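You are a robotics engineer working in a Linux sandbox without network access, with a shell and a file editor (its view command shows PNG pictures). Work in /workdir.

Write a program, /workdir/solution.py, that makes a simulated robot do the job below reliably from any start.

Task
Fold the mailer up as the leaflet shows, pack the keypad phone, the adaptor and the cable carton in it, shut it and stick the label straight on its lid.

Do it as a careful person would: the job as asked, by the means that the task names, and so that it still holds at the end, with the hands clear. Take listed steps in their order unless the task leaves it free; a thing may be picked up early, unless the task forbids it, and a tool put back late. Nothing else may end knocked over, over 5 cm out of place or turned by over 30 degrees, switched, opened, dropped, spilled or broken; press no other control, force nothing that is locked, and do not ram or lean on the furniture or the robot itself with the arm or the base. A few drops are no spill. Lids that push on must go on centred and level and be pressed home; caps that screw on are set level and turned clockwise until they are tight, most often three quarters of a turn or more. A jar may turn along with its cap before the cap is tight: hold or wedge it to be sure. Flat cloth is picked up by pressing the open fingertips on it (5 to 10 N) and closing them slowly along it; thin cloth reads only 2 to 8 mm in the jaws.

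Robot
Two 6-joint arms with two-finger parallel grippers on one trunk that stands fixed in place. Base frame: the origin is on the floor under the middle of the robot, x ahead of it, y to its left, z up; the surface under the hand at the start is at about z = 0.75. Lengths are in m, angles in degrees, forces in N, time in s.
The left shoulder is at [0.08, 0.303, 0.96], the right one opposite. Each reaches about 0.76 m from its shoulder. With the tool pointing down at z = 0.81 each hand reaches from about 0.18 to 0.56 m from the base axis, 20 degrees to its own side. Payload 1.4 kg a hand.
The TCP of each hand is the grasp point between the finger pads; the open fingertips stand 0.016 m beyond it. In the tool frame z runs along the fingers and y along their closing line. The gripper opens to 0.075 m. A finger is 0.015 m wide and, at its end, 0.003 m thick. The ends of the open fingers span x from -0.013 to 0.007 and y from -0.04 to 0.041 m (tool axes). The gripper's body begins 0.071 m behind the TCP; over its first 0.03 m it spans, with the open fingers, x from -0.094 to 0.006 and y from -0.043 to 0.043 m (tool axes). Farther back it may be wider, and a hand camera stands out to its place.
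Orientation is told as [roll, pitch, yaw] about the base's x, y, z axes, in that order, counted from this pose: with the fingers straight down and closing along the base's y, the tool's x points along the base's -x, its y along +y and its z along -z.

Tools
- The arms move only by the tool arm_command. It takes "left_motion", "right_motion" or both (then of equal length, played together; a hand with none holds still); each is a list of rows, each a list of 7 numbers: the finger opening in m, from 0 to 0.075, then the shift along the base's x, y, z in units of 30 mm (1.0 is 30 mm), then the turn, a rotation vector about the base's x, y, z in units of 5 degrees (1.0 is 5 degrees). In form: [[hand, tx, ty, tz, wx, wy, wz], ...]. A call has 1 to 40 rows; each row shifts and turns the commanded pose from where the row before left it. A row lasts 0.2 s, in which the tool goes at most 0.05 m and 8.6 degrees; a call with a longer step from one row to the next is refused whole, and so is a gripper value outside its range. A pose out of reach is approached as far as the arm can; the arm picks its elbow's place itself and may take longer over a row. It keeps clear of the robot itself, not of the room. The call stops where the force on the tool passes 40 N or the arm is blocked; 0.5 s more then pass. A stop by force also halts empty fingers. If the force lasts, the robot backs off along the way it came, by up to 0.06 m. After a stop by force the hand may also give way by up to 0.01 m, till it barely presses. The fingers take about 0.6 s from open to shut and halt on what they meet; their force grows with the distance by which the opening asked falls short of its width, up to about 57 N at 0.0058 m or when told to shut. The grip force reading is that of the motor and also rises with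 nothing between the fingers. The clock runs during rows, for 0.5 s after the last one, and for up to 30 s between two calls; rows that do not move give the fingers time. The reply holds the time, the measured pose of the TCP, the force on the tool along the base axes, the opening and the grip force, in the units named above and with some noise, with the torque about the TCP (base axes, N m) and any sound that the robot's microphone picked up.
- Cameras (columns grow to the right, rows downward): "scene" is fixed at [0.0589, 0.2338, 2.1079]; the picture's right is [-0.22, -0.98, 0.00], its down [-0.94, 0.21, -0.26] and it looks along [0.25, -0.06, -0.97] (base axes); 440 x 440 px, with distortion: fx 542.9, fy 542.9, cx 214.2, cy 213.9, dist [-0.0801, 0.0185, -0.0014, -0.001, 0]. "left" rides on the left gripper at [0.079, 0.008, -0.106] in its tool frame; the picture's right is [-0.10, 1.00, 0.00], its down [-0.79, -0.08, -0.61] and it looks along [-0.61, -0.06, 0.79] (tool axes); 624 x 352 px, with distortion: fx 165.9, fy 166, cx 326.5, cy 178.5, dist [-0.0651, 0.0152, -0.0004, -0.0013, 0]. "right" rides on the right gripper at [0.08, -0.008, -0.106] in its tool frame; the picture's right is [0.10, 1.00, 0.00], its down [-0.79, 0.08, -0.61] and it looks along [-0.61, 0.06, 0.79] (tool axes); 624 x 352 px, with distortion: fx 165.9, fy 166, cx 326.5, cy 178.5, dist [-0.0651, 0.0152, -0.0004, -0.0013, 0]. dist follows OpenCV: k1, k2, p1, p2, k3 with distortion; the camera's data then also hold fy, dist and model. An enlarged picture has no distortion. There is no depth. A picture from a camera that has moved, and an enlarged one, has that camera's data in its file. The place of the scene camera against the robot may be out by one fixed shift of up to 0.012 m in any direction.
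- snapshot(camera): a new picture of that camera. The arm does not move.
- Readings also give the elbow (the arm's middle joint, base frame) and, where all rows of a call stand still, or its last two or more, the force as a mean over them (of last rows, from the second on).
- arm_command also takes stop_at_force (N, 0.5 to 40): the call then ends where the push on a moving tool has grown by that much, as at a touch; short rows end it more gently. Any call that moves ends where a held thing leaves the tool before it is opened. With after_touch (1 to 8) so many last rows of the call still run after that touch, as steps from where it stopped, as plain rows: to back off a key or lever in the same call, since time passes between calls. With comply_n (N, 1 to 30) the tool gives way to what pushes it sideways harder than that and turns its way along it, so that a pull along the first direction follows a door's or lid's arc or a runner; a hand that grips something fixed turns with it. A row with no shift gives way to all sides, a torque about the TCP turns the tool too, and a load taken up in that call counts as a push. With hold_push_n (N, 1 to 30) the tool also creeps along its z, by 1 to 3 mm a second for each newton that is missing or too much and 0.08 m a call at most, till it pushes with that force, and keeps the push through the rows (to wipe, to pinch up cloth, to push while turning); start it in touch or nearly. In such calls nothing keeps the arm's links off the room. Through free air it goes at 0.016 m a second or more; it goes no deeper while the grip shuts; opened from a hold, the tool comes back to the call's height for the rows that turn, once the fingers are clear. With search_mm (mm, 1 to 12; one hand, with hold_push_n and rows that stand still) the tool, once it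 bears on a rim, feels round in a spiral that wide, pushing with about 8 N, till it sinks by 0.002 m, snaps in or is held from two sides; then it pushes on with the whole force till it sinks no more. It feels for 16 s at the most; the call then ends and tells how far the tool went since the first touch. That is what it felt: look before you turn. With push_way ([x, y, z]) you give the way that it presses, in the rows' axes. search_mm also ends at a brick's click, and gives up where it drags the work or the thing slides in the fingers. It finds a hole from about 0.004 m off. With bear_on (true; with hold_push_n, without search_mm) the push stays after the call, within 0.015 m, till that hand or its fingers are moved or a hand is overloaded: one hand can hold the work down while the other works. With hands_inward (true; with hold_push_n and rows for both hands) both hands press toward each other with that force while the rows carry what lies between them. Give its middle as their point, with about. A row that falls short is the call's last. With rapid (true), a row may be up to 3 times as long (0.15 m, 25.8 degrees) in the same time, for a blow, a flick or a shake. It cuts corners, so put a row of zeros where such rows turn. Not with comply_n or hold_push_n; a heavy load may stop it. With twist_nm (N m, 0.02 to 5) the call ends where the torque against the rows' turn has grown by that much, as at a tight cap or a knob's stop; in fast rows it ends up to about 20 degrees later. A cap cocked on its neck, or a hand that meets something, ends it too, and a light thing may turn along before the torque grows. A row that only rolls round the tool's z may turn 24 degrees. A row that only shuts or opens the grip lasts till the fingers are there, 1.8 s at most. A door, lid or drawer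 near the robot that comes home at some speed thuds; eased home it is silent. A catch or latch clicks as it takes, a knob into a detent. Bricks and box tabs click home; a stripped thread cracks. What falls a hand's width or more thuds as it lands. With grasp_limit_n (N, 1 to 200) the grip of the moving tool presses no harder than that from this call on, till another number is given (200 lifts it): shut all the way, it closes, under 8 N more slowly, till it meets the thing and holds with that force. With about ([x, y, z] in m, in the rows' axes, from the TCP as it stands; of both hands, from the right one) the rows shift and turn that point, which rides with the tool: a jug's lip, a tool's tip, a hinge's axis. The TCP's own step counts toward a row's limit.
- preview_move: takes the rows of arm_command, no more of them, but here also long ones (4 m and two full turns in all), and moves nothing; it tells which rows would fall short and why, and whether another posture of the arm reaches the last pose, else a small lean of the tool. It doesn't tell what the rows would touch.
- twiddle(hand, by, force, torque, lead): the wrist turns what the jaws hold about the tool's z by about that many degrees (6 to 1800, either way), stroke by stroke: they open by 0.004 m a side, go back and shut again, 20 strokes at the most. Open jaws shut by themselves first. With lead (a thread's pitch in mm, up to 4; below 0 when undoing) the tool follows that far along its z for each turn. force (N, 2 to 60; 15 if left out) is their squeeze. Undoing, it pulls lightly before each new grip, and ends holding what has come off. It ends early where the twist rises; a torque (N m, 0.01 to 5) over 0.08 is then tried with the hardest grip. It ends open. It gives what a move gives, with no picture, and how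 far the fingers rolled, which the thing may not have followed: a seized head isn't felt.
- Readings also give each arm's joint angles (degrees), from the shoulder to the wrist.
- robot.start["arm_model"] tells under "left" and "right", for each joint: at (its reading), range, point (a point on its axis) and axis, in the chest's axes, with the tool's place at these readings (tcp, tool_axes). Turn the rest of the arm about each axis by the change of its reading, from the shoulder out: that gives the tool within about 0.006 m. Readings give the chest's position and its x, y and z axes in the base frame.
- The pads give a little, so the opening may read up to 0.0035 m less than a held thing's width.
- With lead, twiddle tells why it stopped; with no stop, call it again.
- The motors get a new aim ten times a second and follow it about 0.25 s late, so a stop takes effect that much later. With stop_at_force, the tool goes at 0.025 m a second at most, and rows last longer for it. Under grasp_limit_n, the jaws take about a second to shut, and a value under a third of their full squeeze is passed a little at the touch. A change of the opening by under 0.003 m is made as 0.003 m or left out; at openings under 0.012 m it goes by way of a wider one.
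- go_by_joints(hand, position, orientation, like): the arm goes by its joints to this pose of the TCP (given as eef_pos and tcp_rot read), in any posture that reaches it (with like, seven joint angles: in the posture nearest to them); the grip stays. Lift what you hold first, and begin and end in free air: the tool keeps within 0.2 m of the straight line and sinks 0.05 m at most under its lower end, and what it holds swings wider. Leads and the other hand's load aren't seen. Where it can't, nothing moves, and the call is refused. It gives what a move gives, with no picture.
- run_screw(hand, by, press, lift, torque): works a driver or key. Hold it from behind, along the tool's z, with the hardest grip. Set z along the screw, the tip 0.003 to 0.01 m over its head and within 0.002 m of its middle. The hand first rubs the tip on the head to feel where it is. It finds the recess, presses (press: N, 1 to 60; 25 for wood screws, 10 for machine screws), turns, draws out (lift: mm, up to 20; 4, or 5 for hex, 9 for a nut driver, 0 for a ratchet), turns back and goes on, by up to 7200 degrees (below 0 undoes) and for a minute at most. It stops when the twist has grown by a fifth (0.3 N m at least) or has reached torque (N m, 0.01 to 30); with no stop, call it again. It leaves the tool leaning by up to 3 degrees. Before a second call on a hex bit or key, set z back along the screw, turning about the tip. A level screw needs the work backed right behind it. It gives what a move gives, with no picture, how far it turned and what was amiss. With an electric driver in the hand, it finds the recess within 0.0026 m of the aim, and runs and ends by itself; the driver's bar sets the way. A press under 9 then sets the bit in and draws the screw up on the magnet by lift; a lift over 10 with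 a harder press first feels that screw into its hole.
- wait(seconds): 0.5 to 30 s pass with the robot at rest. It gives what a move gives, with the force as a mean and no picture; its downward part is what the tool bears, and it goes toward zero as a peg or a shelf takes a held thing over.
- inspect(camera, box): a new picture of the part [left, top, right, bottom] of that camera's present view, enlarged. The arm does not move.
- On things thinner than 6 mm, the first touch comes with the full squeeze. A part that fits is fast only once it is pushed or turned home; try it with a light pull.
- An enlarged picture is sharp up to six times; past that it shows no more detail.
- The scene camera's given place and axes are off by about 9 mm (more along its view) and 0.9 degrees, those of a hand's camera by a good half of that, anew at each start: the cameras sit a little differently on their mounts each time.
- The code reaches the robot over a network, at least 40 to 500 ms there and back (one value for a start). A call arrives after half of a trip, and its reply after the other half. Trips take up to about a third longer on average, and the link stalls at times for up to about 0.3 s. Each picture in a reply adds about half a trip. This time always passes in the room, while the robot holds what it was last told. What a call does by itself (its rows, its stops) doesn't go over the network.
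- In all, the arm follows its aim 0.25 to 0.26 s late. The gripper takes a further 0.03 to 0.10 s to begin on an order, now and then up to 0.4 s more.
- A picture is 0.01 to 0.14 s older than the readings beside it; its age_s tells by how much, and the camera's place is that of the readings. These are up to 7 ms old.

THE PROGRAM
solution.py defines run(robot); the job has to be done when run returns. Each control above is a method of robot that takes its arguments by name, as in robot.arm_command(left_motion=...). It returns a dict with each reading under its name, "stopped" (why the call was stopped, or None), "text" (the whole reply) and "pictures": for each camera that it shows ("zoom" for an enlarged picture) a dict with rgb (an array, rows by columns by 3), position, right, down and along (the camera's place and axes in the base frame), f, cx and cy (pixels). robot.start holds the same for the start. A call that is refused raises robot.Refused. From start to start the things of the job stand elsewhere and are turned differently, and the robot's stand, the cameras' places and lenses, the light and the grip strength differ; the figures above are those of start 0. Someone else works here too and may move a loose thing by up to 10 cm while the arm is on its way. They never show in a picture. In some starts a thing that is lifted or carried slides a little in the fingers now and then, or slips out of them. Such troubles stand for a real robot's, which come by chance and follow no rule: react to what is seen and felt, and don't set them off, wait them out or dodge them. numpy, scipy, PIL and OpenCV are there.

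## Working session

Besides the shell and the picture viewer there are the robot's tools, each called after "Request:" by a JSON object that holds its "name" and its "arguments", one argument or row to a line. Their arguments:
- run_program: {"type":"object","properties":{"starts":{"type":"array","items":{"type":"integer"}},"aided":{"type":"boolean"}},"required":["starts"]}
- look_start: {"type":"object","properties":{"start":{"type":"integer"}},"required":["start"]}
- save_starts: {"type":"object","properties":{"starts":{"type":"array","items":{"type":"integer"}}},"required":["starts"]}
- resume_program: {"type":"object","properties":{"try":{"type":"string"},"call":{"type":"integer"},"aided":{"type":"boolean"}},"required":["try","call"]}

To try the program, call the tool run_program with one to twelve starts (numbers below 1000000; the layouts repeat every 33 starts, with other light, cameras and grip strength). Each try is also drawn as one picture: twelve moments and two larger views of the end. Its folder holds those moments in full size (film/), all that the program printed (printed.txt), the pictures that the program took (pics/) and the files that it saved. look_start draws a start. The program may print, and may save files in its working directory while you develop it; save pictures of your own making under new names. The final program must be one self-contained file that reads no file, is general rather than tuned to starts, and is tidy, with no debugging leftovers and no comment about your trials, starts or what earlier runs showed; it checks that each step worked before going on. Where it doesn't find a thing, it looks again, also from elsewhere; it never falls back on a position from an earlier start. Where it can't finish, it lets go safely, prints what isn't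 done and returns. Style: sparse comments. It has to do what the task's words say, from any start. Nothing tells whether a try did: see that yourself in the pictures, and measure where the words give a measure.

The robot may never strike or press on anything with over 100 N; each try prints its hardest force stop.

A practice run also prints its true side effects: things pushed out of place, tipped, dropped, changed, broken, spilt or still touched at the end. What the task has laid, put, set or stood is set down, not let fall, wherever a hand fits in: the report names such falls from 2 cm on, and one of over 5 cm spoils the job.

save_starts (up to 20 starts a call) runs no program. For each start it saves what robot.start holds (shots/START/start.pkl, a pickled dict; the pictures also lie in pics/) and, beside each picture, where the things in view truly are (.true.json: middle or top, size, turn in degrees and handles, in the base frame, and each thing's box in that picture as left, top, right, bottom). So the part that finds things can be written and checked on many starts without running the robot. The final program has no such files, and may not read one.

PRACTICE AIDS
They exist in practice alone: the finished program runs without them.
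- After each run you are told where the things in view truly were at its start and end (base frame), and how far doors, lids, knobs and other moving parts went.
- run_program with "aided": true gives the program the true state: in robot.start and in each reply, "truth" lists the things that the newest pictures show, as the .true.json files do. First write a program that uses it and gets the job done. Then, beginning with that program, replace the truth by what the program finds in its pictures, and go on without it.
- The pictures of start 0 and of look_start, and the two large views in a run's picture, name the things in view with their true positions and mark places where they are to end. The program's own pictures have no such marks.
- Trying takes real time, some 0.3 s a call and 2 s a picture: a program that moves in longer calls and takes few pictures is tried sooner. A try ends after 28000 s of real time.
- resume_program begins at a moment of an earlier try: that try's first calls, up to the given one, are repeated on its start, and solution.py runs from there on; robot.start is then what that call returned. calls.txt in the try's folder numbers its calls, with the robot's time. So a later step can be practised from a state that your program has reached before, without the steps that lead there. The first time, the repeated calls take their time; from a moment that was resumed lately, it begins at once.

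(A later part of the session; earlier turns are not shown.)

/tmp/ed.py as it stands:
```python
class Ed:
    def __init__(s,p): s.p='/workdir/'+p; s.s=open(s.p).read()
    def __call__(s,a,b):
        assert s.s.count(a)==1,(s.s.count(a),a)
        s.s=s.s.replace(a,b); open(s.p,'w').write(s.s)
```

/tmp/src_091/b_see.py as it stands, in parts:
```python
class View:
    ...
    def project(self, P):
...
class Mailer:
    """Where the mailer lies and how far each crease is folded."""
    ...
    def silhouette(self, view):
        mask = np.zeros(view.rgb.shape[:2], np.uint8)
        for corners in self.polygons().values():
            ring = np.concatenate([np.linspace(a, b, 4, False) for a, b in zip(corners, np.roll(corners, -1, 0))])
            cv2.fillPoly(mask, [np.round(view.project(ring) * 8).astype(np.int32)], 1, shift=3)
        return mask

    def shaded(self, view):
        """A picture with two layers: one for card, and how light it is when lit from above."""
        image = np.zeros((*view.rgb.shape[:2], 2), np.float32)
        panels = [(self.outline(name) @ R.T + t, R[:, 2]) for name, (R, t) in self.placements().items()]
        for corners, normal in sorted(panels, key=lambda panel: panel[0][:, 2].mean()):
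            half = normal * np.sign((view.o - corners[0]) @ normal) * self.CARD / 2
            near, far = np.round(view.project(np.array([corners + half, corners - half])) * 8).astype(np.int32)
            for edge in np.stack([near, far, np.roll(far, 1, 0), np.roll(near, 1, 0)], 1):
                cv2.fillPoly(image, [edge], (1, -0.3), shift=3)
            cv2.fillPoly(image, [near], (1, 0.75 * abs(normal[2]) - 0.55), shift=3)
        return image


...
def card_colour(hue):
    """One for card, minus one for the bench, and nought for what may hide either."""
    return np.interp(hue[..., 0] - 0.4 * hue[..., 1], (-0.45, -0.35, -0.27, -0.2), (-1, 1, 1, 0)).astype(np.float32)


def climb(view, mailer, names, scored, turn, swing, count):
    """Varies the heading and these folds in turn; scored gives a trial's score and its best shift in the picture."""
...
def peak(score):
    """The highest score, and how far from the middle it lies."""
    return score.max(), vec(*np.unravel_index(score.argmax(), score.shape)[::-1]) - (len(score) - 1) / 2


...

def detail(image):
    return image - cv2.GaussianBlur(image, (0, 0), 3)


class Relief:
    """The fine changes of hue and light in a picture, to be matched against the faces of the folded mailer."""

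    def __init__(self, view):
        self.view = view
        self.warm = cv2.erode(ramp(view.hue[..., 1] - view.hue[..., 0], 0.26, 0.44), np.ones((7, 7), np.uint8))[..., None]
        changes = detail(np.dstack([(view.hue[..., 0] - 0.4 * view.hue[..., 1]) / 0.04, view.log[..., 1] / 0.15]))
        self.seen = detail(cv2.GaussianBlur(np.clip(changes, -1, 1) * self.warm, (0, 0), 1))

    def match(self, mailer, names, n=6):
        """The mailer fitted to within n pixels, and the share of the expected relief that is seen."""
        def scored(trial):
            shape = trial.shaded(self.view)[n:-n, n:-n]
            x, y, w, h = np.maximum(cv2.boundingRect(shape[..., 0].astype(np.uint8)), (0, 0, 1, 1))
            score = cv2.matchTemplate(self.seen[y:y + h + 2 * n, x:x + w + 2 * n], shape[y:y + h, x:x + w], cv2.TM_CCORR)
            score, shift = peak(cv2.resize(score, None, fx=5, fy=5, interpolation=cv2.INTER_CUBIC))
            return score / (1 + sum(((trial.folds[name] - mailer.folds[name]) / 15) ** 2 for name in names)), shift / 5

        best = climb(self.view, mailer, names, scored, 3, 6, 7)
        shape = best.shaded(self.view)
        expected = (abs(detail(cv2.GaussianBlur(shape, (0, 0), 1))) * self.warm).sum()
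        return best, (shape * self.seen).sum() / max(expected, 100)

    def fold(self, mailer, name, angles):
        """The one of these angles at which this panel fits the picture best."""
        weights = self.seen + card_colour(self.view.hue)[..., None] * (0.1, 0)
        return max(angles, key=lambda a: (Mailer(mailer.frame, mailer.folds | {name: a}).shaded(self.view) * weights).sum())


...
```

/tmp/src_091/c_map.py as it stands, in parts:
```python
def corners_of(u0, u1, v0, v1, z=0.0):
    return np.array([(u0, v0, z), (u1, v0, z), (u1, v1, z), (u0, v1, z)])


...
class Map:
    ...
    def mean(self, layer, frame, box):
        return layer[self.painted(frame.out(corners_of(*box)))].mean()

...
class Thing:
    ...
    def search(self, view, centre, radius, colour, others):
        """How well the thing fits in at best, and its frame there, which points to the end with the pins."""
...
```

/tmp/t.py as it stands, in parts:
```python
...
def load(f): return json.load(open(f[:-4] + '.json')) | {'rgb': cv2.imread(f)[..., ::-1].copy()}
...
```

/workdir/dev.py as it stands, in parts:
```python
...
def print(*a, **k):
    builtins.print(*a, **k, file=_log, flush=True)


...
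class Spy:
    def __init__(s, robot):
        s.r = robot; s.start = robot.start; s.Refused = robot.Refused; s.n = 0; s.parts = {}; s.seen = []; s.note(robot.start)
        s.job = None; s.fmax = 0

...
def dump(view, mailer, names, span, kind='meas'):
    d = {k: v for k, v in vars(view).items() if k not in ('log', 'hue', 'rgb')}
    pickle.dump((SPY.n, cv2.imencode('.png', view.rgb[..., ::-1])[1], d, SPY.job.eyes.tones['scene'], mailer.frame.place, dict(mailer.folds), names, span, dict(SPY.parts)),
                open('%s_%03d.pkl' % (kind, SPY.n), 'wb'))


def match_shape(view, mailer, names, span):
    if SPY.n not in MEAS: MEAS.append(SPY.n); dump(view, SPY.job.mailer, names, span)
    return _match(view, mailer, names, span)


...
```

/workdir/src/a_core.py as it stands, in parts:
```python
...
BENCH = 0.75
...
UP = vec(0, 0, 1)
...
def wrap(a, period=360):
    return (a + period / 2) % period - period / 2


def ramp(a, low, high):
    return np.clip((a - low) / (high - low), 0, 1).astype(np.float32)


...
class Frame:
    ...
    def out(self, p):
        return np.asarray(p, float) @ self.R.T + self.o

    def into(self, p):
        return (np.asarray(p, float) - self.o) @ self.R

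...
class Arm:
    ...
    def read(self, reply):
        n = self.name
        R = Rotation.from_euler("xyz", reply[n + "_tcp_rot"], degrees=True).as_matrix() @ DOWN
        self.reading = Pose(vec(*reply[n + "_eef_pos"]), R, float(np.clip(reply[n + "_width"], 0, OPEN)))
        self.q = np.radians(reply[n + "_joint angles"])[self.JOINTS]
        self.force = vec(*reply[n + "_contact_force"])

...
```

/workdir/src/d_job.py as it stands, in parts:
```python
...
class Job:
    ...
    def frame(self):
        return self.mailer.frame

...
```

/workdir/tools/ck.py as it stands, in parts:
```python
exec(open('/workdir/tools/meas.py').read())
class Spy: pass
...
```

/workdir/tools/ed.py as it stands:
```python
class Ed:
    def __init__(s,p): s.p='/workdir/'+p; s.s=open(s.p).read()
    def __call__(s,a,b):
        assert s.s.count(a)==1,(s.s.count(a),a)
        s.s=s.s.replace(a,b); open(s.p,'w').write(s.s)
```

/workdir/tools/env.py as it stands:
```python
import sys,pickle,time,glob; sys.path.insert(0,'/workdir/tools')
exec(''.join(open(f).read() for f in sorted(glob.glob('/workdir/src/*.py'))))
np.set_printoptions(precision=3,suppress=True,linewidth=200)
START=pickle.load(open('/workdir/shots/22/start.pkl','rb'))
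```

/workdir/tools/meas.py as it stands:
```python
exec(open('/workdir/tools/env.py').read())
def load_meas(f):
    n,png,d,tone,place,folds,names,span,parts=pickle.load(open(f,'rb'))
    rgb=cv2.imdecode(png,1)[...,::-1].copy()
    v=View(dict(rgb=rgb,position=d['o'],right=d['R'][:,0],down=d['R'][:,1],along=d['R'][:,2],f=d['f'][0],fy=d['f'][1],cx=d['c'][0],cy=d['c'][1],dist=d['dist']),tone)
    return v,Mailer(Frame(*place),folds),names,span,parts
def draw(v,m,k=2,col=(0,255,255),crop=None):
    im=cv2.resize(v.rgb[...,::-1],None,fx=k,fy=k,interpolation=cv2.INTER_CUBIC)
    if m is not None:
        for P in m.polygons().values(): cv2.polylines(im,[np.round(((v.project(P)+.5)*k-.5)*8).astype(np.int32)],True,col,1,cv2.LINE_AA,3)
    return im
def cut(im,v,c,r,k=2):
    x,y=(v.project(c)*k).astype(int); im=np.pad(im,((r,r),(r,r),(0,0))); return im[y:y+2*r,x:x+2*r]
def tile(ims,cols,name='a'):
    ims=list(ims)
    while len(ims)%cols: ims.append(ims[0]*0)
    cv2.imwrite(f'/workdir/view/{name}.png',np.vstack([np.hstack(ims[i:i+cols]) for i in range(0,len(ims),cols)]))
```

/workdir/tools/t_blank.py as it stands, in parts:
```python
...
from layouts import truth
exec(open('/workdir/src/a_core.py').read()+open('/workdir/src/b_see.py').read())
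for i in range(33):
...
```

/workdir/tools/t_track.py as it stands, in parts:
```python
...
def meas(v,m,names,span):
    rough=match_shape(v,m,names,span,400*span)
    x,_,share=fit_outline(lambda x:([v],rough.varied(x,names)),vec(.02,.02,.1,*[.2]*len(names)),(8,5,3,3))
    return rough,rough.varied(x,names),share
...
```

View /workdir/view/a.png

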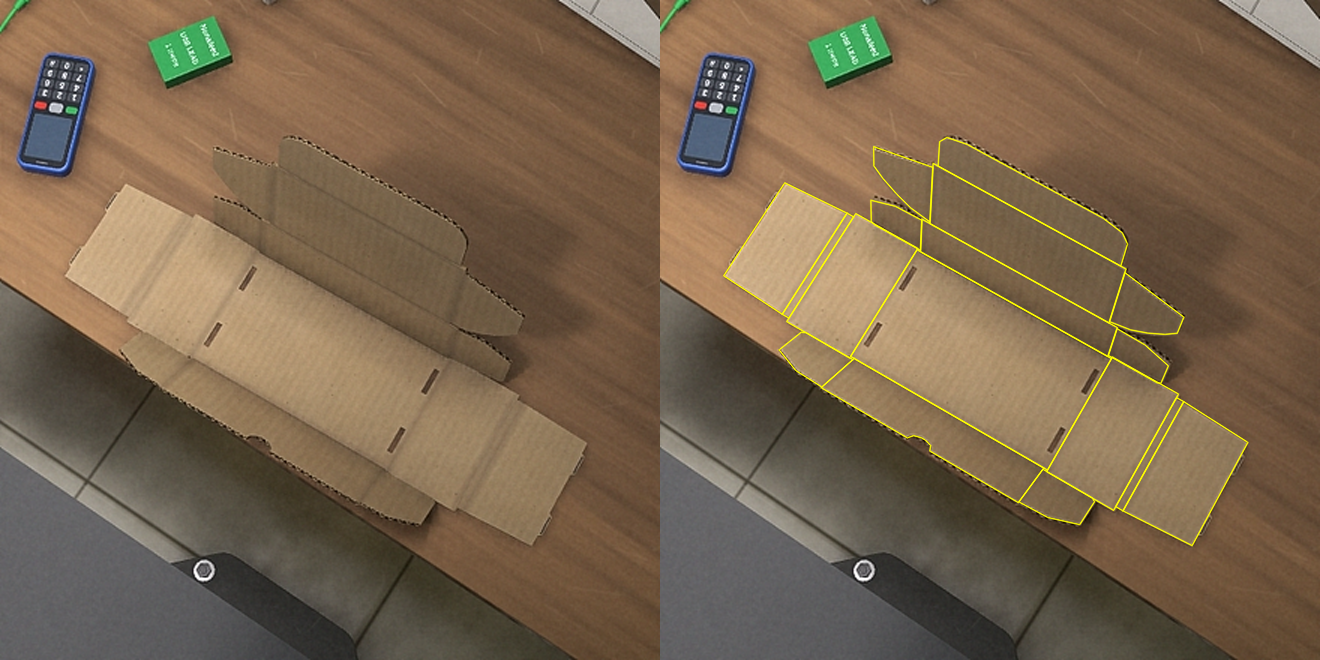

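```bash
cd /workdir; awk '/#### pack_all call/,/#### shut call/' runs/094_start10/log.txt | grep -v "~park\|   track\|seen m" | sed 's/ l[bfi][ew]=[-0-9]*//g; s/ r[bfi][ew]=[-0-9]*//g; s/ [lr]ow=[-0-9]*//g; s/ [lr]wt=[-0-9]*//g' | cut -c1-135 | awk '/^   \./ || /STOP|>>|fold_|shut_|press_|hold_f|carry/' | head -120
```

```text
477 hold_fron+4 L[-51 47 130] F[-3 1 0] w26 m[2 -1 1] 0 bw=89 fw=89
481 hold_fron+6 L[-54 44 47] F[0 0 2] w26 m[2 -1 1] 0 bw=89 fw=89
482 hold_fron+7 L[-54 44 46] F[-1 0 -1] w3 g54 m[3 -2 2] 0 bw=89 fw=90
483 hold_fron+8 L[-56 48 42] F[0 1 21] w3 g54 m[3 -2 2] 0 bw=89 fw=90
   .measure 0.26 (0.407 0.058 5) err [ 2 -2  2] 0 t0 {'back': 89.0, 'lid': -0.8} [89.2, -1.3, 89.6]
   .carry True
485 fold_tuck+2 R[58 -129 223] F[2 -2 1] w50 m[2 -2 2] 0 bw=89 fw=90
488 fold_tuck+4 R[56 -58 201] F[-2 0 0] w22 m[2 -2 2] 0 bw=89 fw=90
  [495] STOP stopped in row 8 (right hand): the held thing left the tool; the commanded pose is now the measured one [0.3, -0.3, 0.0] [
497 fold_tuck+7 R[26 -56 177] F[1 0 0] w30 m[4 -1 2] 1 fw=90 tf=61
498 fold_tuck+8 R[28 -139 201] F[-3 2 -1] w30 m[4 -1 2] 1 bw=90 fw=90
   .measure 0.26 (0.406 0.058 5) err [ 5 -2  2] 0 t0 {'back': 89.0, 'lid': 1.2} [89.7, 1.3, 90.0]
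   .carry True
501 fold_wing+2 R[78 -171 145] F[-4 0 0] w0 m[5 -2 2] 0 bw=90 fw=90
502 fold_wing+3 R[85 -124 116] F[0 -1 0] w0 m[5 -2 2] 0 bw=90 fw=90
511 fold_wing+7 R[41 -145 116] F[-1 0 0] w0 m[4 -2 2] -0 fw=90 rlwg=88
517 hold_fron+4 R[-53 -45 130] F[-3 -2 0] w26 m[4 -2 1] -0 bw=89 fw=90 rlwg=88 tf=61
519 hold_fron+6 R[-53 -44 45] F[0 -1 1] w26 m[4 -2 1] -0 bw=89 fw=90 rlwg=88
520 hold_fron+7 R[-54 -44 44] F[-1 0 3] w3 g54 m[3 -2 1] -0 bw=89 fw=90 rlwg=88
521 hold_fron+8 R[-57 -47 39] F[1 -2 21] w3 g54 m[3 -2 1] -0 bw=89 fw=90 rlwg=88
   .measure 0.38 (0.407 0.057 5) err [ 2 -1  1] -0 t0 {'back': 89.0, 'lid': -0.8} [89.3, -1.1, 89.8]
   .carry True
523 fold_wing+2 L[77 171 140] F[0 1 0] w0 m[2 -1 1] -0 bw=89 fw=90 rlwg=88
524 fold_wing+3 L[86 124 111] F[-1 0 1] w0 m[2 -1 1] -0 fw=90 rlwg=88
533 fold_wing+7 L[38 148 112] F[-2 -1 1] w0 m[2 0 1] 1 fw=90 llwg=91 rlwg=88
   .measure 0.25 (0.406 0.058 5) err [ 3 -1  1] 1 t0 {'back': 89.0, 'lid': -0.8} [89.3, -0.9, 89.9]
   .see_folds tuck 65/61 right wing 40/88 left wing 90/91
540 hold_fron+4 L[-56 51 127] F[-1 1 1] w26 m[3 -1 1] 1 bw=89 fw=90 llwg=91 tf=61
544 hold_fron+6 L[-56 45 44] F[0 0 0] w26 m[3 -1 1] 1 bw=89 fw=90 llwg=91
545 hold_fron+7 L[-55 45 44] F[1 1 4] w3 g54 m[1 -2 1] -0 bw=89 fw=90 llwg=91
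546 hold_fron+8 L[-58 48 39] F[-1 4 24] w3 g54 m[1 -2 2] -0 bw=89 fw=90 llwg=91
   .measure 0.21 (0.403 0.056 5) err [ 4 -1  2] -0 t0 {'back': 89.0, 'lid': -1.4} [89.3, -0.9, 89.8]
   .measure 0.24 (0.402 0.057 5) err [ 5 -1  2] -0 t0 {'back': 89.0, 'lid': -1.4} [89.3, -0.9, 89.9]
   .carry True
549 fold_wing+2 R[43 -171 147] F[0 0 1] w0 m[5 -1 2] -0 bw=89 fw=90 llwg=91 rlwg=88
550 fold_wing+3 R[70 -132 116] F[-2 0 -1] w0 m[5 -2 2] -0 fw=90 llwg=91 rlwg=88
559 fold_wing+7 R[42 -144 116] F[-3 1 0] w0 m[5 -2 2] -0 fw=90 llwg=91 rlwg=93
   .measure 0.25 (0.404 0.056 4) err [ 4 -1  1] 1 t0 {'back': 89.0, 'lid': -1.4} [89.3, -1.3, 89.9]
   .see_folds tuck 65/61 right wing 40/93 left wing 90/91
566 hold_fron+4 L[-56 50 127] F[-1 2 0] w26 m[4 -1 1] 1 bw=89 fw=90 llwg=91 tf=61
570 hold_fron+6 L[-56 45 44] F[0 0 1] w26 m[4 -1 1] 1 bw=89 fw=90 llwg=91
571 hold_fron+7 L[-56 45 43] F[0 1 2] w3 g54 m[1 -3 1] -0 bw=89 fw=90 llwg=91
572 hold_fron+8 L[-58 48 40] F[-1 3 22] w3 g54 m[1 -3 2] -0 bw=89 fw=90 llwg=91
   .measure 0.22 (0.400 0.054 4) err [ 4 -1  2] -0 t0 {'back': 89.0, 'lid': -1.4} [89.3, -1.0, 89.9]
   .measure 0.24 (0.400 0.054 4) err [ 5 -2  2] 0 t0 {'back': 89.0, 'lid': -1.4} [89.3, -1.0, 89.9]
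   .carry True
575 fold_wing+2 R[40 -172 143] F[-2 0 0] w0 m[5 -2 2] 0 bw=89 fw=90 llwg=91 rlwg=93
576 fold_wing+3 R[70 -132 115] F[-1 -1 0] w0 m[5 -2 2] 0 fw=90 llwg=91 rlwg=93
585 fold_wing+7 R[43 -144 115] F[-3 2 -1] w0 m[5 -2 2] 0 fw=90 llwg=91 rlwg=96
   .measure 0.26 (0.400 0.055 3) err [ 4 -2  1] 0 t0 {'back': 89.0, 'lid': -1.4} [89.3, -0.8, 90.0]
   .see_folds tuck 65/61 right wing 35/96 left wing 90/91
592 hold_fron+4 L[-55 49 128] F[-3 1 0] w26 m[4 -2 1] 0 bw=89 fw=90 llwg=91 tf=61
596 hold_fron+6 L[-55 45 44] F[2 0 1] w26 m[4 -2 1] 0 bw=89 fw=90 llwg=91
597 hold_fron+7 L[-55 44 44] F[-1 1 2] w3 g54 m[1 -3 1] -0 bw=89 fw=90 llwg=91
598 hold_fron+8 L[-57 48 40] F[-2 2 22] w3 g54 m[1 -3 2] -0 bw=89 fw=90 llwg=91
   .measure 0.23 (0.396 0.053 3) err [ 5 -2  2] -0 t0 {'back': 89.0, 'lid': -1.4} [89.3, -0.6, 89.8]
   .measure 0.25 (0.399 0.053 3) err [ 2 -1  2] 0 t0 {'back': 89.0, 'lid': -0.2} [89.3, -0.6, 89.8]
   .carry True
601 fold_wing+2 R[49 -174 144] F[-2 0 1] w0 m[2 -1 2] 0 bw=89 fw=90 llwg=91 rlwg=96
602 fold_wing+3 R[72 -131 114] F[-3 -1 0] w0 m[2 -1 2] 0 fw=90 llwg=91 rlwg=96
611 fold_wing+7 R[42 -144 116] F[-2 1 0] w0 m[2 -1 2] 0 fw=90 llwg=91 rlwg=99
   .measure 0.26 (0.398 0.053 3) err [ 3 -1  1] 0 t0 {'back': 89.0, 'lid': -1.6} [89.3, -1.3, 89.9]
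   .see_folds tuck 65/61 right wing 80/99 left wing 90/91
#### fold_flaps call 617 t=972 real 3003
== ckpt fold_flaps call 617
618 hold_fron+4 L[-55 49 129] F[-3 0 0] w26 m[3 -1 1] 0 bw=89 fw=90 llwg=91 tf=61
622 hold_fron+6 L[-55 45 44] F[0 1 1] w26 m[3 -1 1] 0 bw=89 fw=90 llwg=91
623 hold_fron+7 L[-56 45 43] F[-1 1 3] w3 g54 m[1 -2 1] -1 bw=89 fw=90 llwg=91
624 hold_fron+8 L[-58 48 39] F[-2 3 23] w3 g54 m[1 -2 2] -1 bw=89 fw=90 llwg=91
625 carry+5 L[-56 49 48] F[1 0 -2] w3 g54 m[-1 2 4] 1 t1 bw=89 fw=90 llwg=91
630 carry+8 L[-53 54 41] F[-2 2 19] w3 g54 m[4 5 1] 1 bw=89 fw=90 llwg=91
   .measure 0.23 (0.400 0.059 4) err [ 2 -2  1] -0 t0 {'back': 89.0, 'lid': -0.4} [89.4, -1.0, 90.5]
   .measure 0.23 (0.398 0.059 5) err [ 4 -2  1] -1 t0 {'back': 89.0, 'lid': -1.0} [89.4, -1.0, 90.5]
   .carry True
633 fold_wing+2 R[-11 -140 147] F[-2 0 0] w0 m[2 -2 1] -0 bw=89 fw=91 llwg=91 rlwg=98
634 fold_wing+3 R[37 -129 115] F[-3 -1 0] w0 m[2 -2 1] -0 fw=91 rlwg=98
640 fold_wing+7 R[41 -144 115] F[-2 1 0] w0 m[2 -2 1] -0 fw=91 llwg=91 rlwg=100
   .measure 0.24 (0.399 0.059 4) err [ 3 -2  1] 1 t0 {'back': 89.0, 'lid': -1.0} [89.3, -1.0, 90.6]
   .see_folds tuck 65/61 right wing 80/100 left wing 90/91
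647 hold_fron+4 L[-55 50 128] F[-3 0 0] w26 m[3 -2 1] 1 bw=89 fw=91 llwg=91 tf=61
652 hold_fron+6 L[-56 45 45] F[1 0 2] w26 m[3 -2 1] 1 bw=89 fw=91 llwg=91
653 hold_fron+7 L[-56 45 44] F[0 0 2] w3 g54 m[0 -2 1] 0 bw=89 fw=90 llwg=91
654 hold_fron+8 L[-58 49 40] F[-1 1 23] w3 g54 m[0 -2 2] 0 bw=89 fw=90 llwg=91
   .measure 0.24 (0.395 0.058 4) err [ 4 -2  2] 0 t0 {'back': 89.0, 'lid': -1.0} [89.4, -0.8, 89.9]
   .carry True
656 fold_wing+2 R[-11 -139 145] F[-3 0 0] w0 m[4 -2 2] 0 bw=89 fw=90 llwg=91 rlwg=100
657 fold_wing+3 R[37 -129 115] F[1 -1 1] w0 m[4 -2 2] 0 fw=90 rlwg=100
663 fold_wing+7 R[43 -144 116] F[-2 1 1] w0 m[4 -3 2] 0 fw=90 llwg=91 rlwg=101
   .measure 0.26 (0.397 0.058 3) err [ 2 -2  1] 1 t0 {'back': 89.0, 'lid': -1.0} [89.3, -1.1, 89.9]
   .see_folds tuck 65/61 right wing 80/101 left wing 90/91
670 hold_fron+4 L[-56 49 126] F[-4 1 -1] w26 m[2 -2 1] 1 bw=89 fw=90 llwg=91 tf=61
674 hold_fron+6 L[-57 46 45] F[0 1 0] w26 m[2 -2 1] 1 bw=89 fw=90 llwg=91
675 hold_fron+7 L[-57 46 44] F[0 1 1] w3 g54 m[-1 -2 2] -0 bw=89 fw=90 llwg=91
676 hold_fron+8 L[-59 49 40] F[-1 0 24] w3 g54 m[-1 -2 2] -0 bw=89 fw=90 llwg=91
677 carry+5 L[-53 47 49] F[-3 1 -1] w3 g54 m[1 0 4] 1 t2 bw=89 fw=90 llwg=91
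682 carry+8 L[-51 50 41] F[-2 0 19] w3 g54 m[5 0 1] 2 bw=89 fw=91 llwg=91
   .measure 0.23 (0.399 0.059 5) err [ 2 -1  2] 0 t0 {'back': 89.0, 'lid': -0.4} [89.4, -0.9, 90.6]
   .measure 0.23 (0.400 0.059 5) err [ 1 -1  2] -0 t0 {'back': 89.0, 'lid': 0.2} [89.4, -0.9, 90.6]
   .carry True
685 fold_wing+2 R[-11 -140 145] F[-3 0 0] w0 m[1 -1 2] -0 bw=89 fw=91 llwg=91 rlwg=101
686 fold_wing+3 R[36 -129 113] F[-4 1 0] w0 m[1 -1 2] -0 fw=91 rlwg=101
692 fold_wing+7 R[42 -143 115] F[0 0 0] w0 m[1 -1 2] -0 fw=91 llwg=91 rlwg=102
   .measure 0.25 (0.400 0.059 4) err [ 2 -2  1] 1 t0 {'back': 89.0, 'lid': -1.0} [89.3, -1.4, 90.7]
   .see_folds tuck 60/61 right wing 80/102 left wing 90/91
699 hold_fron+4 L[-56 50 126] F[-3 0 -1] w26 m[2 -2 1] 1 bw=89 fw=91 llwg=91 tf=61
703 hold_fron+6 L[-56 45 46] F[0 0 1] w26 m[2 -2 1] 1 bw=89 fw=91 llwg=91
704 hold_fron+7 L[-57 45 44] F[0 1 0] w3 g54 m[-1 -2 1] -0 bw=89 fw=90 llwg=91
705 hold_fron+8 L[-58 49 41] F[-1 1 22] w3 g54 m[-1 -2 2] -0 bw=89 fw=90 llwg=91
   .measure 0.22 (0.396 0.058 4) err [ 3 -2  2] -0 t0 {'back': 89.0, 'lid': -0.4} [89.4, -1.0, 90.1]
   .measure 0.25 (0.396 0.058 4) err [ 3 -1  2] 0 t0 {'back': 89.0, 'lid': -0.4} [89.4, -1.0, 90.1]
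   .carry True
708 fold_wing+2 R[-12 -138 146] F[-2 0 0] w0 m[3 -1 2] 0 bw=89 fw=90 llwg=91 rlwg=102
709 fold_wing+3 R[36 -129 115] F[-3 0 2] w0 m[3 -1 2] 0 fw=90 rlwg=102
715 fold_wing+7 R[42 -143 115] F[-4 0 0] w0 m[3 -1 2] 0 fw=90 llwg=91 rlwg=102
   .measure 0.25 (0.396 0.058 4) err [ 4 -1  1] 0 t0 {'back': 89.0, 'lid': -1.0} [89.3, -1.1, 90.1]
   .see_folds tuck 60/61 right wing 80/102 left wing 90/91
722 shut_lid+4 L[46 13 236] F[2 -2 2] w43 m[4 -1 1] 0 bw=89 llwg=91 rlwg=102 tf=61
733 press_lid+6 L[-42 14 67] F[-1 1 2] w47 m[-3 1 1] 0 bw=91 fw=89 llwg=91 l=80 rlwg=102 tf=98
734 press_lid+6 L[-49 15 68] F[-1 2 2] w56 m[-4 2 1] 0 bw=91 fw=89 llwg=91 l=84 rlwg=102 tf=95
735 press_lid+6 L[-49 15 62] F[-1 1 3] w56 m[-4 2 1] 0 bw=91 fw=89 llwg=91 l=91 rlwg=102 tf=88
```

```bash
cd /workdir; grep -h "see_folds tuck" runs/09[0-4]_start*/log.txt | sed 's/.*see_folds//' | sort | uniq -c | sort -rn | head -30; cat > /tmp/a.py <<'E'
exec(open('/workdir/tools/meas.py').read())
import glob,re
ims=[]
for d in sorted(glob.glob('runs/09[0-4]_start*')):
    try: L=open(d+'/log.txt').read().split('\n')
    except: continue
    for i,l in enumerate(L):
        if 'see_folds tuck' in l:
            n=int([x for x in L[:i] if re.match(r'\d+ seen',x)][-1].split()[0])
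            f=[f'{d}/meas_{k:03d}.pkl' for k in (n,n-1) if os.path.exists(f'{d}/meas_{k:03d}.pkl')][0]
            v,m,names,span,parts=load_meas(f)
            r=Relief(v); mm,sh=r.match(match_shape(v,m,(),span),("lid",))
            if len(ims)<12 and (len(ims)<1 or d not in done): ims+= [cut(draw(v,None,2),v,mm.frame.out((0.03,0,.08)),170)]
            done=[d]
            break
tile(ims,4)
E
python3 /tmp/a.py
```

```text
      2  tuck 60/61 right wing 80/102 left wing 90/91
      1  tuck 70/64 right wing 95/91 left wing 95/90
      1  tuck 65/65 right wing 105/92 left wing 95/90
      1  tuck 65/64 right wing 90/93 left wing 95/92
      1  tuck 65/62 right wing 100/91 left wing 90/90
      1  tuck 65/61 right wing 90/89 left wing 95/91
      1  tuck 65/61 right wing 80/99 left wing 90/91
      1  tuck 65/61 right wing 80/101 left wing 90/91
      1  tuck 65/61 right wing 80/100 left wing 90/91
      1  tuck 65/61 right wing 40/93 left wing 90/91
      1  tuck 65/61 right wing 40/88 left wing 90/91
      1  tuck 65/61 right wing 35/96 left wing 90/91
      1  tuck 65/60 right wing 95/92 left wing 85/89
      1  tuck 60/60 right wing 95/93 left wing 85/92
      1  tuck 50/52 right wing 90/89 left wing 95/90Traceback (most recent call last):
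  File "/tmp/a.py", line 10, in <module>
    f=[f'{d}/meas_{k:03d}.pkl' for k in (n,n-1) if os.path.exists(f'{d}/meas_{k:03d}.pkl')][0]
                                                   ^^
NameError: name 'os' is not defined. Did you mean: 'cos'? Or did you forget to import 'os'?
```

View /workdir/view/a.png

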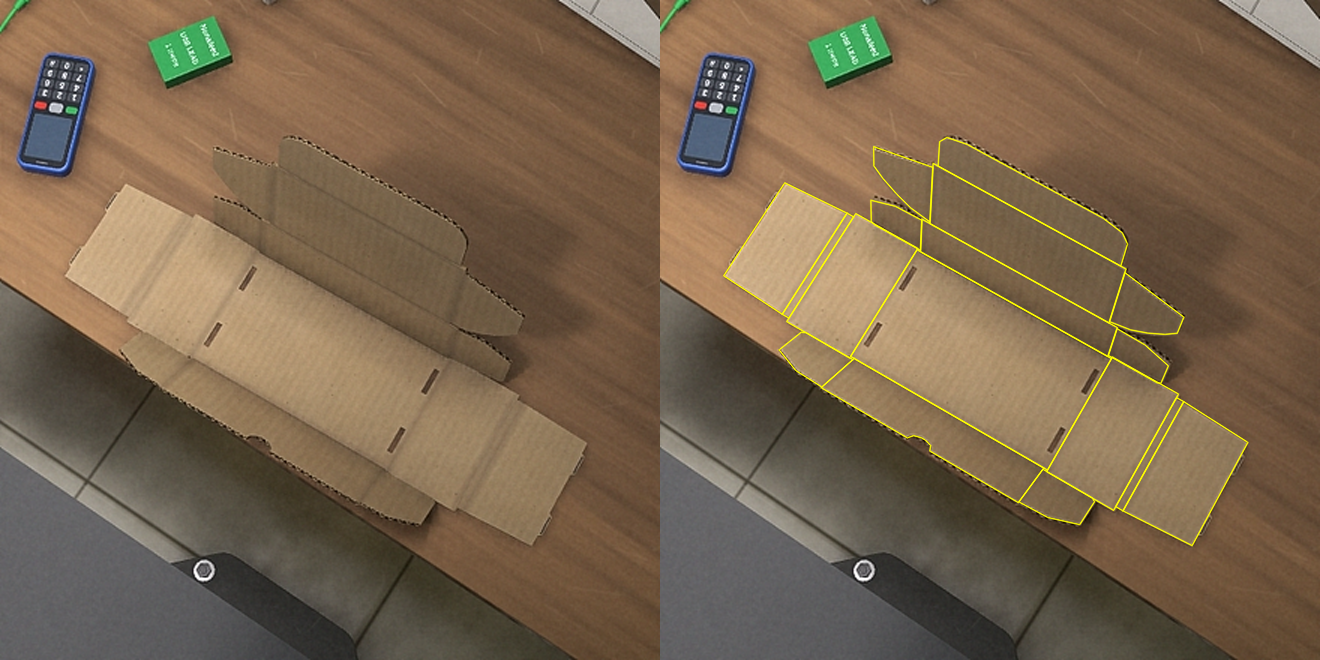

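```bash
cd /workdir; sed -i 's/import glob,re/import glob,re,os/' /tmp/a.py; python3 /tmp/a.py
```

```text
(no output)
```

View /workdir/view/a.png

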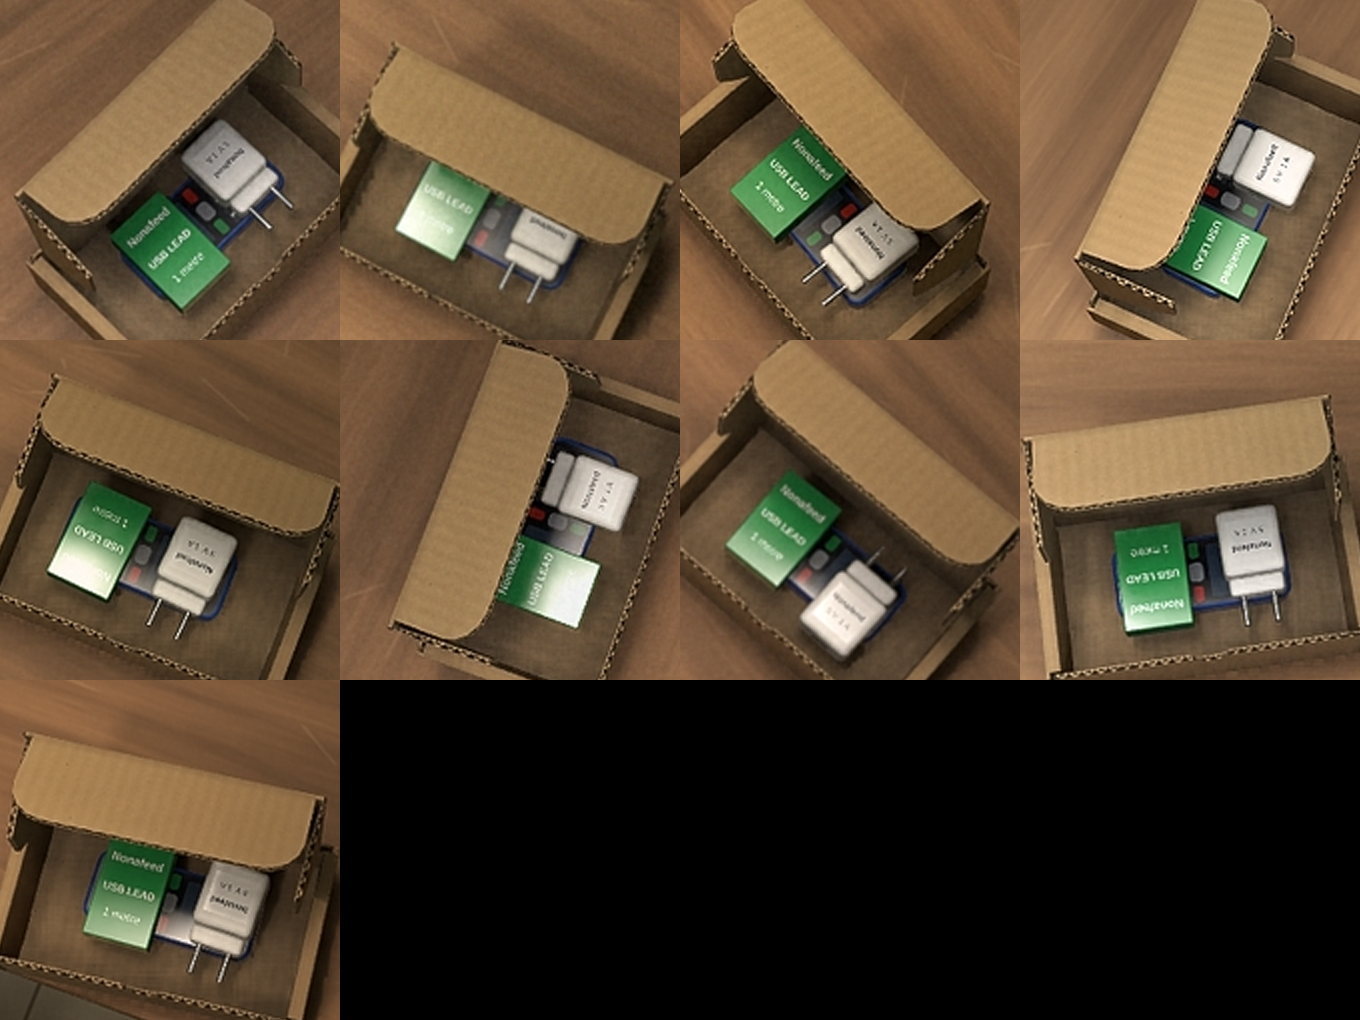

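```bash
cd /workdir; cat > /tmp/a.py <<'E'
exec(open('/workdir/tools/meas.py').read())
import glob,re,os
rows=[]
for d in sorted(glob.glob('runs/09[0-4]_start*')):
    try: L=open(d+'/log.txt').read().split('\n')
    except: continue
    for i,l in enumerate(L):
        if '.see_folds' in l and len(l.split())>1:
            n=int([x for x in L[:i] if re.match(r'\d+ seen',x)][-1].split()[0])
            f=[f'{d}/meas_{k:03d}.pkl' for k in (n,n-1) if os.path.exists(f'{d}/meas_{k:03d}.pkl')][0]
            v,m,names,span,parts=load_meas(f)
            r=Relief(v); mm,sh=r.match(match_shape(v,m,names,span),tuple(dict.fromkeys(("lid" if m.folds['right outer'] else 'back',*names))))
            out=d[5:]
            for name,a,t in re.findall(r' ([a-z ]+) (-?\d+)/(-?\d+)',l.split('.see_folds')[1]):
                A=np.arange(-15,111,5); S=np.array([Mailer(mm.frame,mm.folds|{name:a}).shaded(v) for a in A])
                g=v.log[...,1]; rough=cv2.GaussianBlur(abs(g-cv2.GaussianBlur(g,(0,0),1.2)),(0,0),1)
                rough=np.clip(rough/.08,0,1); rough=detail(rough)
                edge=(abs(S[...,1]+.3)<1e-4)
                s1=(S*r.seen).sum((1,2,3)); s2=(S[...,0]*card_colour(v.hue)).sum((1,2)); s3=(edge*rough).sum((1,2))
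                rows.append((name,int(t),s1,s2,s3,d))
pickle.dump(rows,open('/tmp/scan.pkl','wb'))
E
python3 /tmp/a.py; cat > /tmp/b.py <<'E'
import pickle,numpy as np
rows=pickle.load(open('/tmp/scan.pkl','rb'));A=np.arange(-15,111,5)
for w in ((1,.1,0),(1,0,0),(1,.03,0),(1,.1,1),(1,.03,1),(1,.03,2),(0,0,1),(1,.1,3)):
    out=[]
    for kind in ('wing','tuck','ear'):
        e=np.array([A[(w[0]*a+w[1]*b+w[2]*c).argmax()]-t for n,t,a,b,c,d in rows if kind in n])
        out.append('%s n%d med %.0f bad %s'%(kind,len(e),np.median(abs(e)),e[abs(e)>9]))
    print(w,*out,sep=' | ')
E
python3 /tmp/b.py
```

```text
(1, 0.1, 0) | wing n32 med 4 bad [-48 -53 -61 -19 -20 -21 -22 -22  13] | tuck n16 med 4 bad [] | ear n82 med 2 bad [ 11  15  10  11  14  39 -13 -11 -11 -13 -10  14 -13 -15]
(1, 0, 0) | wing n32 med 5 bad [-29 -48 -53 -61 -64 -20 -66 -22 -67 -19 -81  13] | tuck n16 med 4 bad [] | ear n82 med 2 bad [ 11  15  10  11  14  39 -13 -11 -11 -13 -10  14 -13 -15]
(1, 0.03, 0) | wing n32 med 4 bad [-48 -53 -61 -64 -20 -66 -22 -22  13] | tuck n16 med 4 bad [] | ear n82 med 2 bad [ 11  15  10  11  14  39 -13 -11 -11 -13 -10  14 -13 -15]
(1, 0.1, 1) | wing n32 med 1 bad [] | tuck n16 med 1 bad [] | ear n82 med 2 bad [ 10  16  14  39 -11  13 -13 -10 -13 -15]
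(1, 0.03, 1) | wing n32 med 1 bad [] | tuck n16 med 1 bad [] | ear n82 med 2 bad [ 10  16  14  39 -11  13 -13 -10 -13 -15]
(1, 0.03, 2) | wing n32 med 1 bad [] | tuck n16 med 1 bad [] | ear n82 med 2 bad [ 16  14  39 -13 -10  12]
(0, 0, 1) | wing n32 med 2 bad [] | tuck n16 med 1 bad [] | ear n82 med 2 bad [ 23 -99 -61  21  24  12  13  12  20 -99]
(1, 0.1, 3) | wing n32 med 1 bad [] | tuck n16 med 1 bad [] | ear n82 med 2 bad [ 14  39  21 -13  12]
```

```bash
cd /workdir; cp -r src /tmp/src_094; cat tools/env.py; python3 - <<'E'
exec(open('/workdir/tools/ed.py').read())
r=Ed('src/b_see.py')
r('''        """A picture with two layers: one for card, and how light it is when lit from above."""
        image = np.zeros((*view.rgb.shape[:2], 2), np.float32)''','''        """A picture with three layers: one for card, how light it is when lit from above, and one for its fluted edges."""
        image = np.zeros((*view.rgb.shape[:2], 3), np.float32)''')
r("cv2.fillPoly(image, [edge], (1, -0.3), shift=3)","cv2.fillPoly(image, [edge], (1, -0.3, 1), shift=3)")
r("(1, 0.75 * abs(normal[2]) - 0.55), shift=3)","(1, 0.75 * abs(normal[2]) - 0.55, 0), shift=3)")
old=open('src/b_see.py').read()
a=old.index('def match_shape'); b=old.index('def detail(image)')
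r(old[a:b],'')
r('''    def __init__(self, view):
        self.view = view
        self.warm =''','''    def __init__(self, view, edge):
        self.view, self.card, light = view, card_colour(view.hue), view.log[..., 1]
        beyond = view.project(corners_of(edge - 0.3, edge, -0.6, 0.6) + BENCH * UP)
        cv2.fillPoly(self.card, [beyond.astype(np.int32)], 0)
        self.warm =''')
r('''        self.seen = detail(cv2.GaussianBlur(np.clip(changes, -1, 1) * self.warm, (0, 0), 1))
''','''        grain = ramp(cv2.GaussianBlur(abs(light - cv2.GaussianBlur(light, (0, 0), 1.2)), (0, 0), 1), 0, 0.08)
        self.seen = detail(np.dstack([cv2.GaussianBlur(np.clip(changes, -1, 1) * self.warm, (0, 0), 1), GRAIN * grain]))

    def cover(self, mailer, names, span):
        """Searches for the silhouette that covers most card and least bench."""
        def halved(image):
            return cv2.resize(image.astype(np.float32), None, fx=0.5, fy=0.5, interpolation=cv2.INTER_AREA)

        def scored(trial):
            score, shift = peak(cv2.matchTemplate(card, halved(trial.silhouette(view)), cv2.TM_CCORR) - strayed)
            return score - 0.6 * sum(abs(trial.folds[name] - mailer.folds[name]) for name in names), 2 * shift

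        view = self.view
        n = int(span * view.f[0] / (2 * (mailer.frame.o - view.o) @ view.R[:, 2]))
        card = np.pad(halved(self.card), n)
        strayed = 40 * (np.mgrid[-n:n + 1, -n:n + 1] ** 2).sum(0) / n ** 2
        return climb(view, mailer, names, scored, 400 * span, 24 + 400 * span, 13)
''')
r('''        shape = best.shaded(self.view)
        expected = (abs(detail(cv2.GaussianBlur(shape, (0, 0), 1))) * self.warm).sum()
        return best, (shape * self.seen).sum() / max(expected, 100)''','''        shape = best.shaded(self.view)[..., :2]
        expected = (abs(detail(cv2.GaussianBlur(shape, (0, 0), 1))) * self.warm).sum()
        return best, (shape * self.seen[..., :2]).sum() / max(expected, 100)''')
r("weights = self.seen + card_colour(self.view.hue)[..., None] * (0.1, 0)","weights = self.seen + self.card[..., None] * (0.1, 0, 0)")
r("class Relief:","GRAIN = 2\n\n\nclass Relief:")
E
grep -n "def corners_of" -A4 src/*.py; grep -n "match_shape\|Relief(" src/*.py dev.py tools/*.py | cut -c1-150
```

```text
import sys,pickle,time,glob; sys.path.insert(0,'/workdir/tools')
exec(''.join(open(f).read() for f in sorted(glob.glob('/workdir/src/*.py'))))
np.set_printoptions(precision=3,suppress=True,linewidth=200)
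START=pickle.load(open('/workdir/shots/22/start.pkl','rb'))
src/c_map.py:3:def corners_of(u0, u1, v0, v1, z=0.0):
src/c_map.py-4-    return np.array([(u0, v0, z), (u1, v0, z), (u1, v1, z), (u0, v1, z)])
src/c_map.py-5-
src/c_map.py-6-
src/c_map.py-7-def oblong(length, width, grow=0.0):
src/d_job.py:62:        relief, free = Relief(view), tuple(dict.fromkeys(("lid" if self.mailer.folds["right outer"] else "back", *names)))
src/d_job.py:63:        rough = [match_shape(view, Mailer(self.frame, self.mailer.folds | folds), names, span) for folds in variants]
dev.py:164:_match = match_shape
dev.py:174:def match_shape(view, mailer, names, span):
tools/t_track.py:14:    rough=match_shape(v,m,names,span,400*span)
```

```bash
cd /workdir; cat > /tmp/a.py <<'E'
exec(open('/workdir/tools/meas.py').read())
import glob,re,os,sys
cv2.setNumThreads(1)
rows=[]
for d in sorted(glob.glob('runs/094_start*'))[int(sys.argv[1])::2]:
    edge=float(re.search(r'edge ([\d.]+)',open(d+'/log.txt').read())[1])
    for f in sorted(glob.glob(d+'/meas_*.pkl')):
        v,m,names,span,parts=load_meas(f); t=parts['mailer']
        names=tuple(n for n in names if n!='front')
        if t['tilt']>2: continue
        free=tuple(dict.fromkeys(("lid" if m.folds['right outer'] else 'back',*names)))
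        row=[]
        for GRAIN in (0,1,2):
            r=Relief(v,edge)
            if not GRAIN: rough=r.cover(m,names,span)
            mm,sh=r.match(rough,free)
            e=mm.frame.into(t['centre'])[:2]*1000
            tb=parts['mailer back wall']['now']+parts.get('mailer lid',{}).get('now',0)*.7
            row.append([*e,wrap(t['yaw']+90-mm.frame.yaw),mm.folds['back']+.7*mm.folds['lid']-tb,sh])
        rows.append((f,row,m.folds['right outer'],m.folds['back'],parts['mailer back wall']['now']))
pickle.dump(rows,open(f'/tmp/tr{sys.argv[1]}.pkl','wb'))
E
time (python3 /tmp/a.py 0 & python3 /tmp/a.py 1; wait); cat > /tmp/b.py <<'E'
import pickle,numpy as np
np.set_printoptions(precision=2,suppress=True,linewidth=200)
rows=pickle.load(open('/tmp/tr0.pkl','rb'))+pickle.load(open('/tmp/tr1.pkl','rb'))
D=np.array([r[0].split('/')[1] for r in rows]);X=np.array([r[1] for r in rows]);ro=np.array([r[2] for r in rows]);bw=np.array([r[4] for r in rows])
ok=X[:,0,4]>.17
for d in set(D): X[D==d,:,:3]-=np.median(X[(D==d)&ok][:,:,:3],0)
for name,s in (('low',ok&(ro==0)&(bw<65)),('open',ok&(ro==0)&(bw>65)),('box',ok&(ro>0))):
    print(name,s.sum())
    for g in range(3): print('  ',g,'mean',X[s,g].mean(0),'rms',X[s,g].std(0),'p98',np.percentile(abs(X[s,g]),98,axis=0), 'min share',X[s,g,4].min())
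E
python3 /tmp/b.py
```

```text
low 51
   0 mean [-0.26 -0.01 -0.06 -0.86  0.47] rms [0.94 0.56 0.36 1.58 0.05] p98 [2.52 1.23 0.76 7.22 0.55] min share 0.3016403615474701
   1 mean [-0.26  0.01 -0.03 -0.74  0.46] rms [0.96 0.58 0.38 1.54 0.05] p98 [2.54 1.17 0.7  6.22 0.56] min share 0.3008496165275574
   2 mean [-0.26 -0.08 -0.03 -0.74  0.46] rms [1.01 0.66 0.37 1.51 0.05] p98 [2.44 1.33 0.7  6.02 0.54] min share 0.2955990433692932
open 196
   0 mean [ 0.    0.05 -0.04 -0.57  0.31] rms [0.51 0.63 0.3  2.03 0.04] p98 [1.2  1.63 0.7  7.14 0.39] min share 0.1702330857515335
   1 mean [-0.04  0.02  0.02 -0.73  0.31] rms [0.57 0.59 0.3  2.06 0.04] p98 [1.57 1.52 0.7  7.14 0.39] min share 0.16883768141269684
   2 mean [ 0.01  0.07  0.01 -0.77  0.3 ] rms [0.61 0.61 0.31 2.07 0.04] p98 [1.51 1.64 0.7  7.14 0.38] min share 0.17541033029556274
box 134
   0 mean [ 0.55 -0.35 -0.19 -2.56  0.32] rms [ 2.55  2.5   0.46 11.93  0.06] p98 [ 2.78  7.1   1.24 61.76  0.42] min share 0.20175805687904358
   1 mean [ 0.27 -0.36 -0.14 -2.62  0.32] rms [ 2.28  2.46  0.42 12.02  0.06] p98 [ 2.18  9.62  1.   63.46  0.42] min share 0.18629927933216095
   2 mean [ 0.24 -0.18 -0.15 -2.63  0.31] rms [ 2.35  1.5   0.36 12.03  0.06] p98 [ 1.91  1.92  0.93 63.6   0.41] min share 0.19943322241306305
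real	7m27.925s
user	14m26.501s
sys	0m1.635s
```

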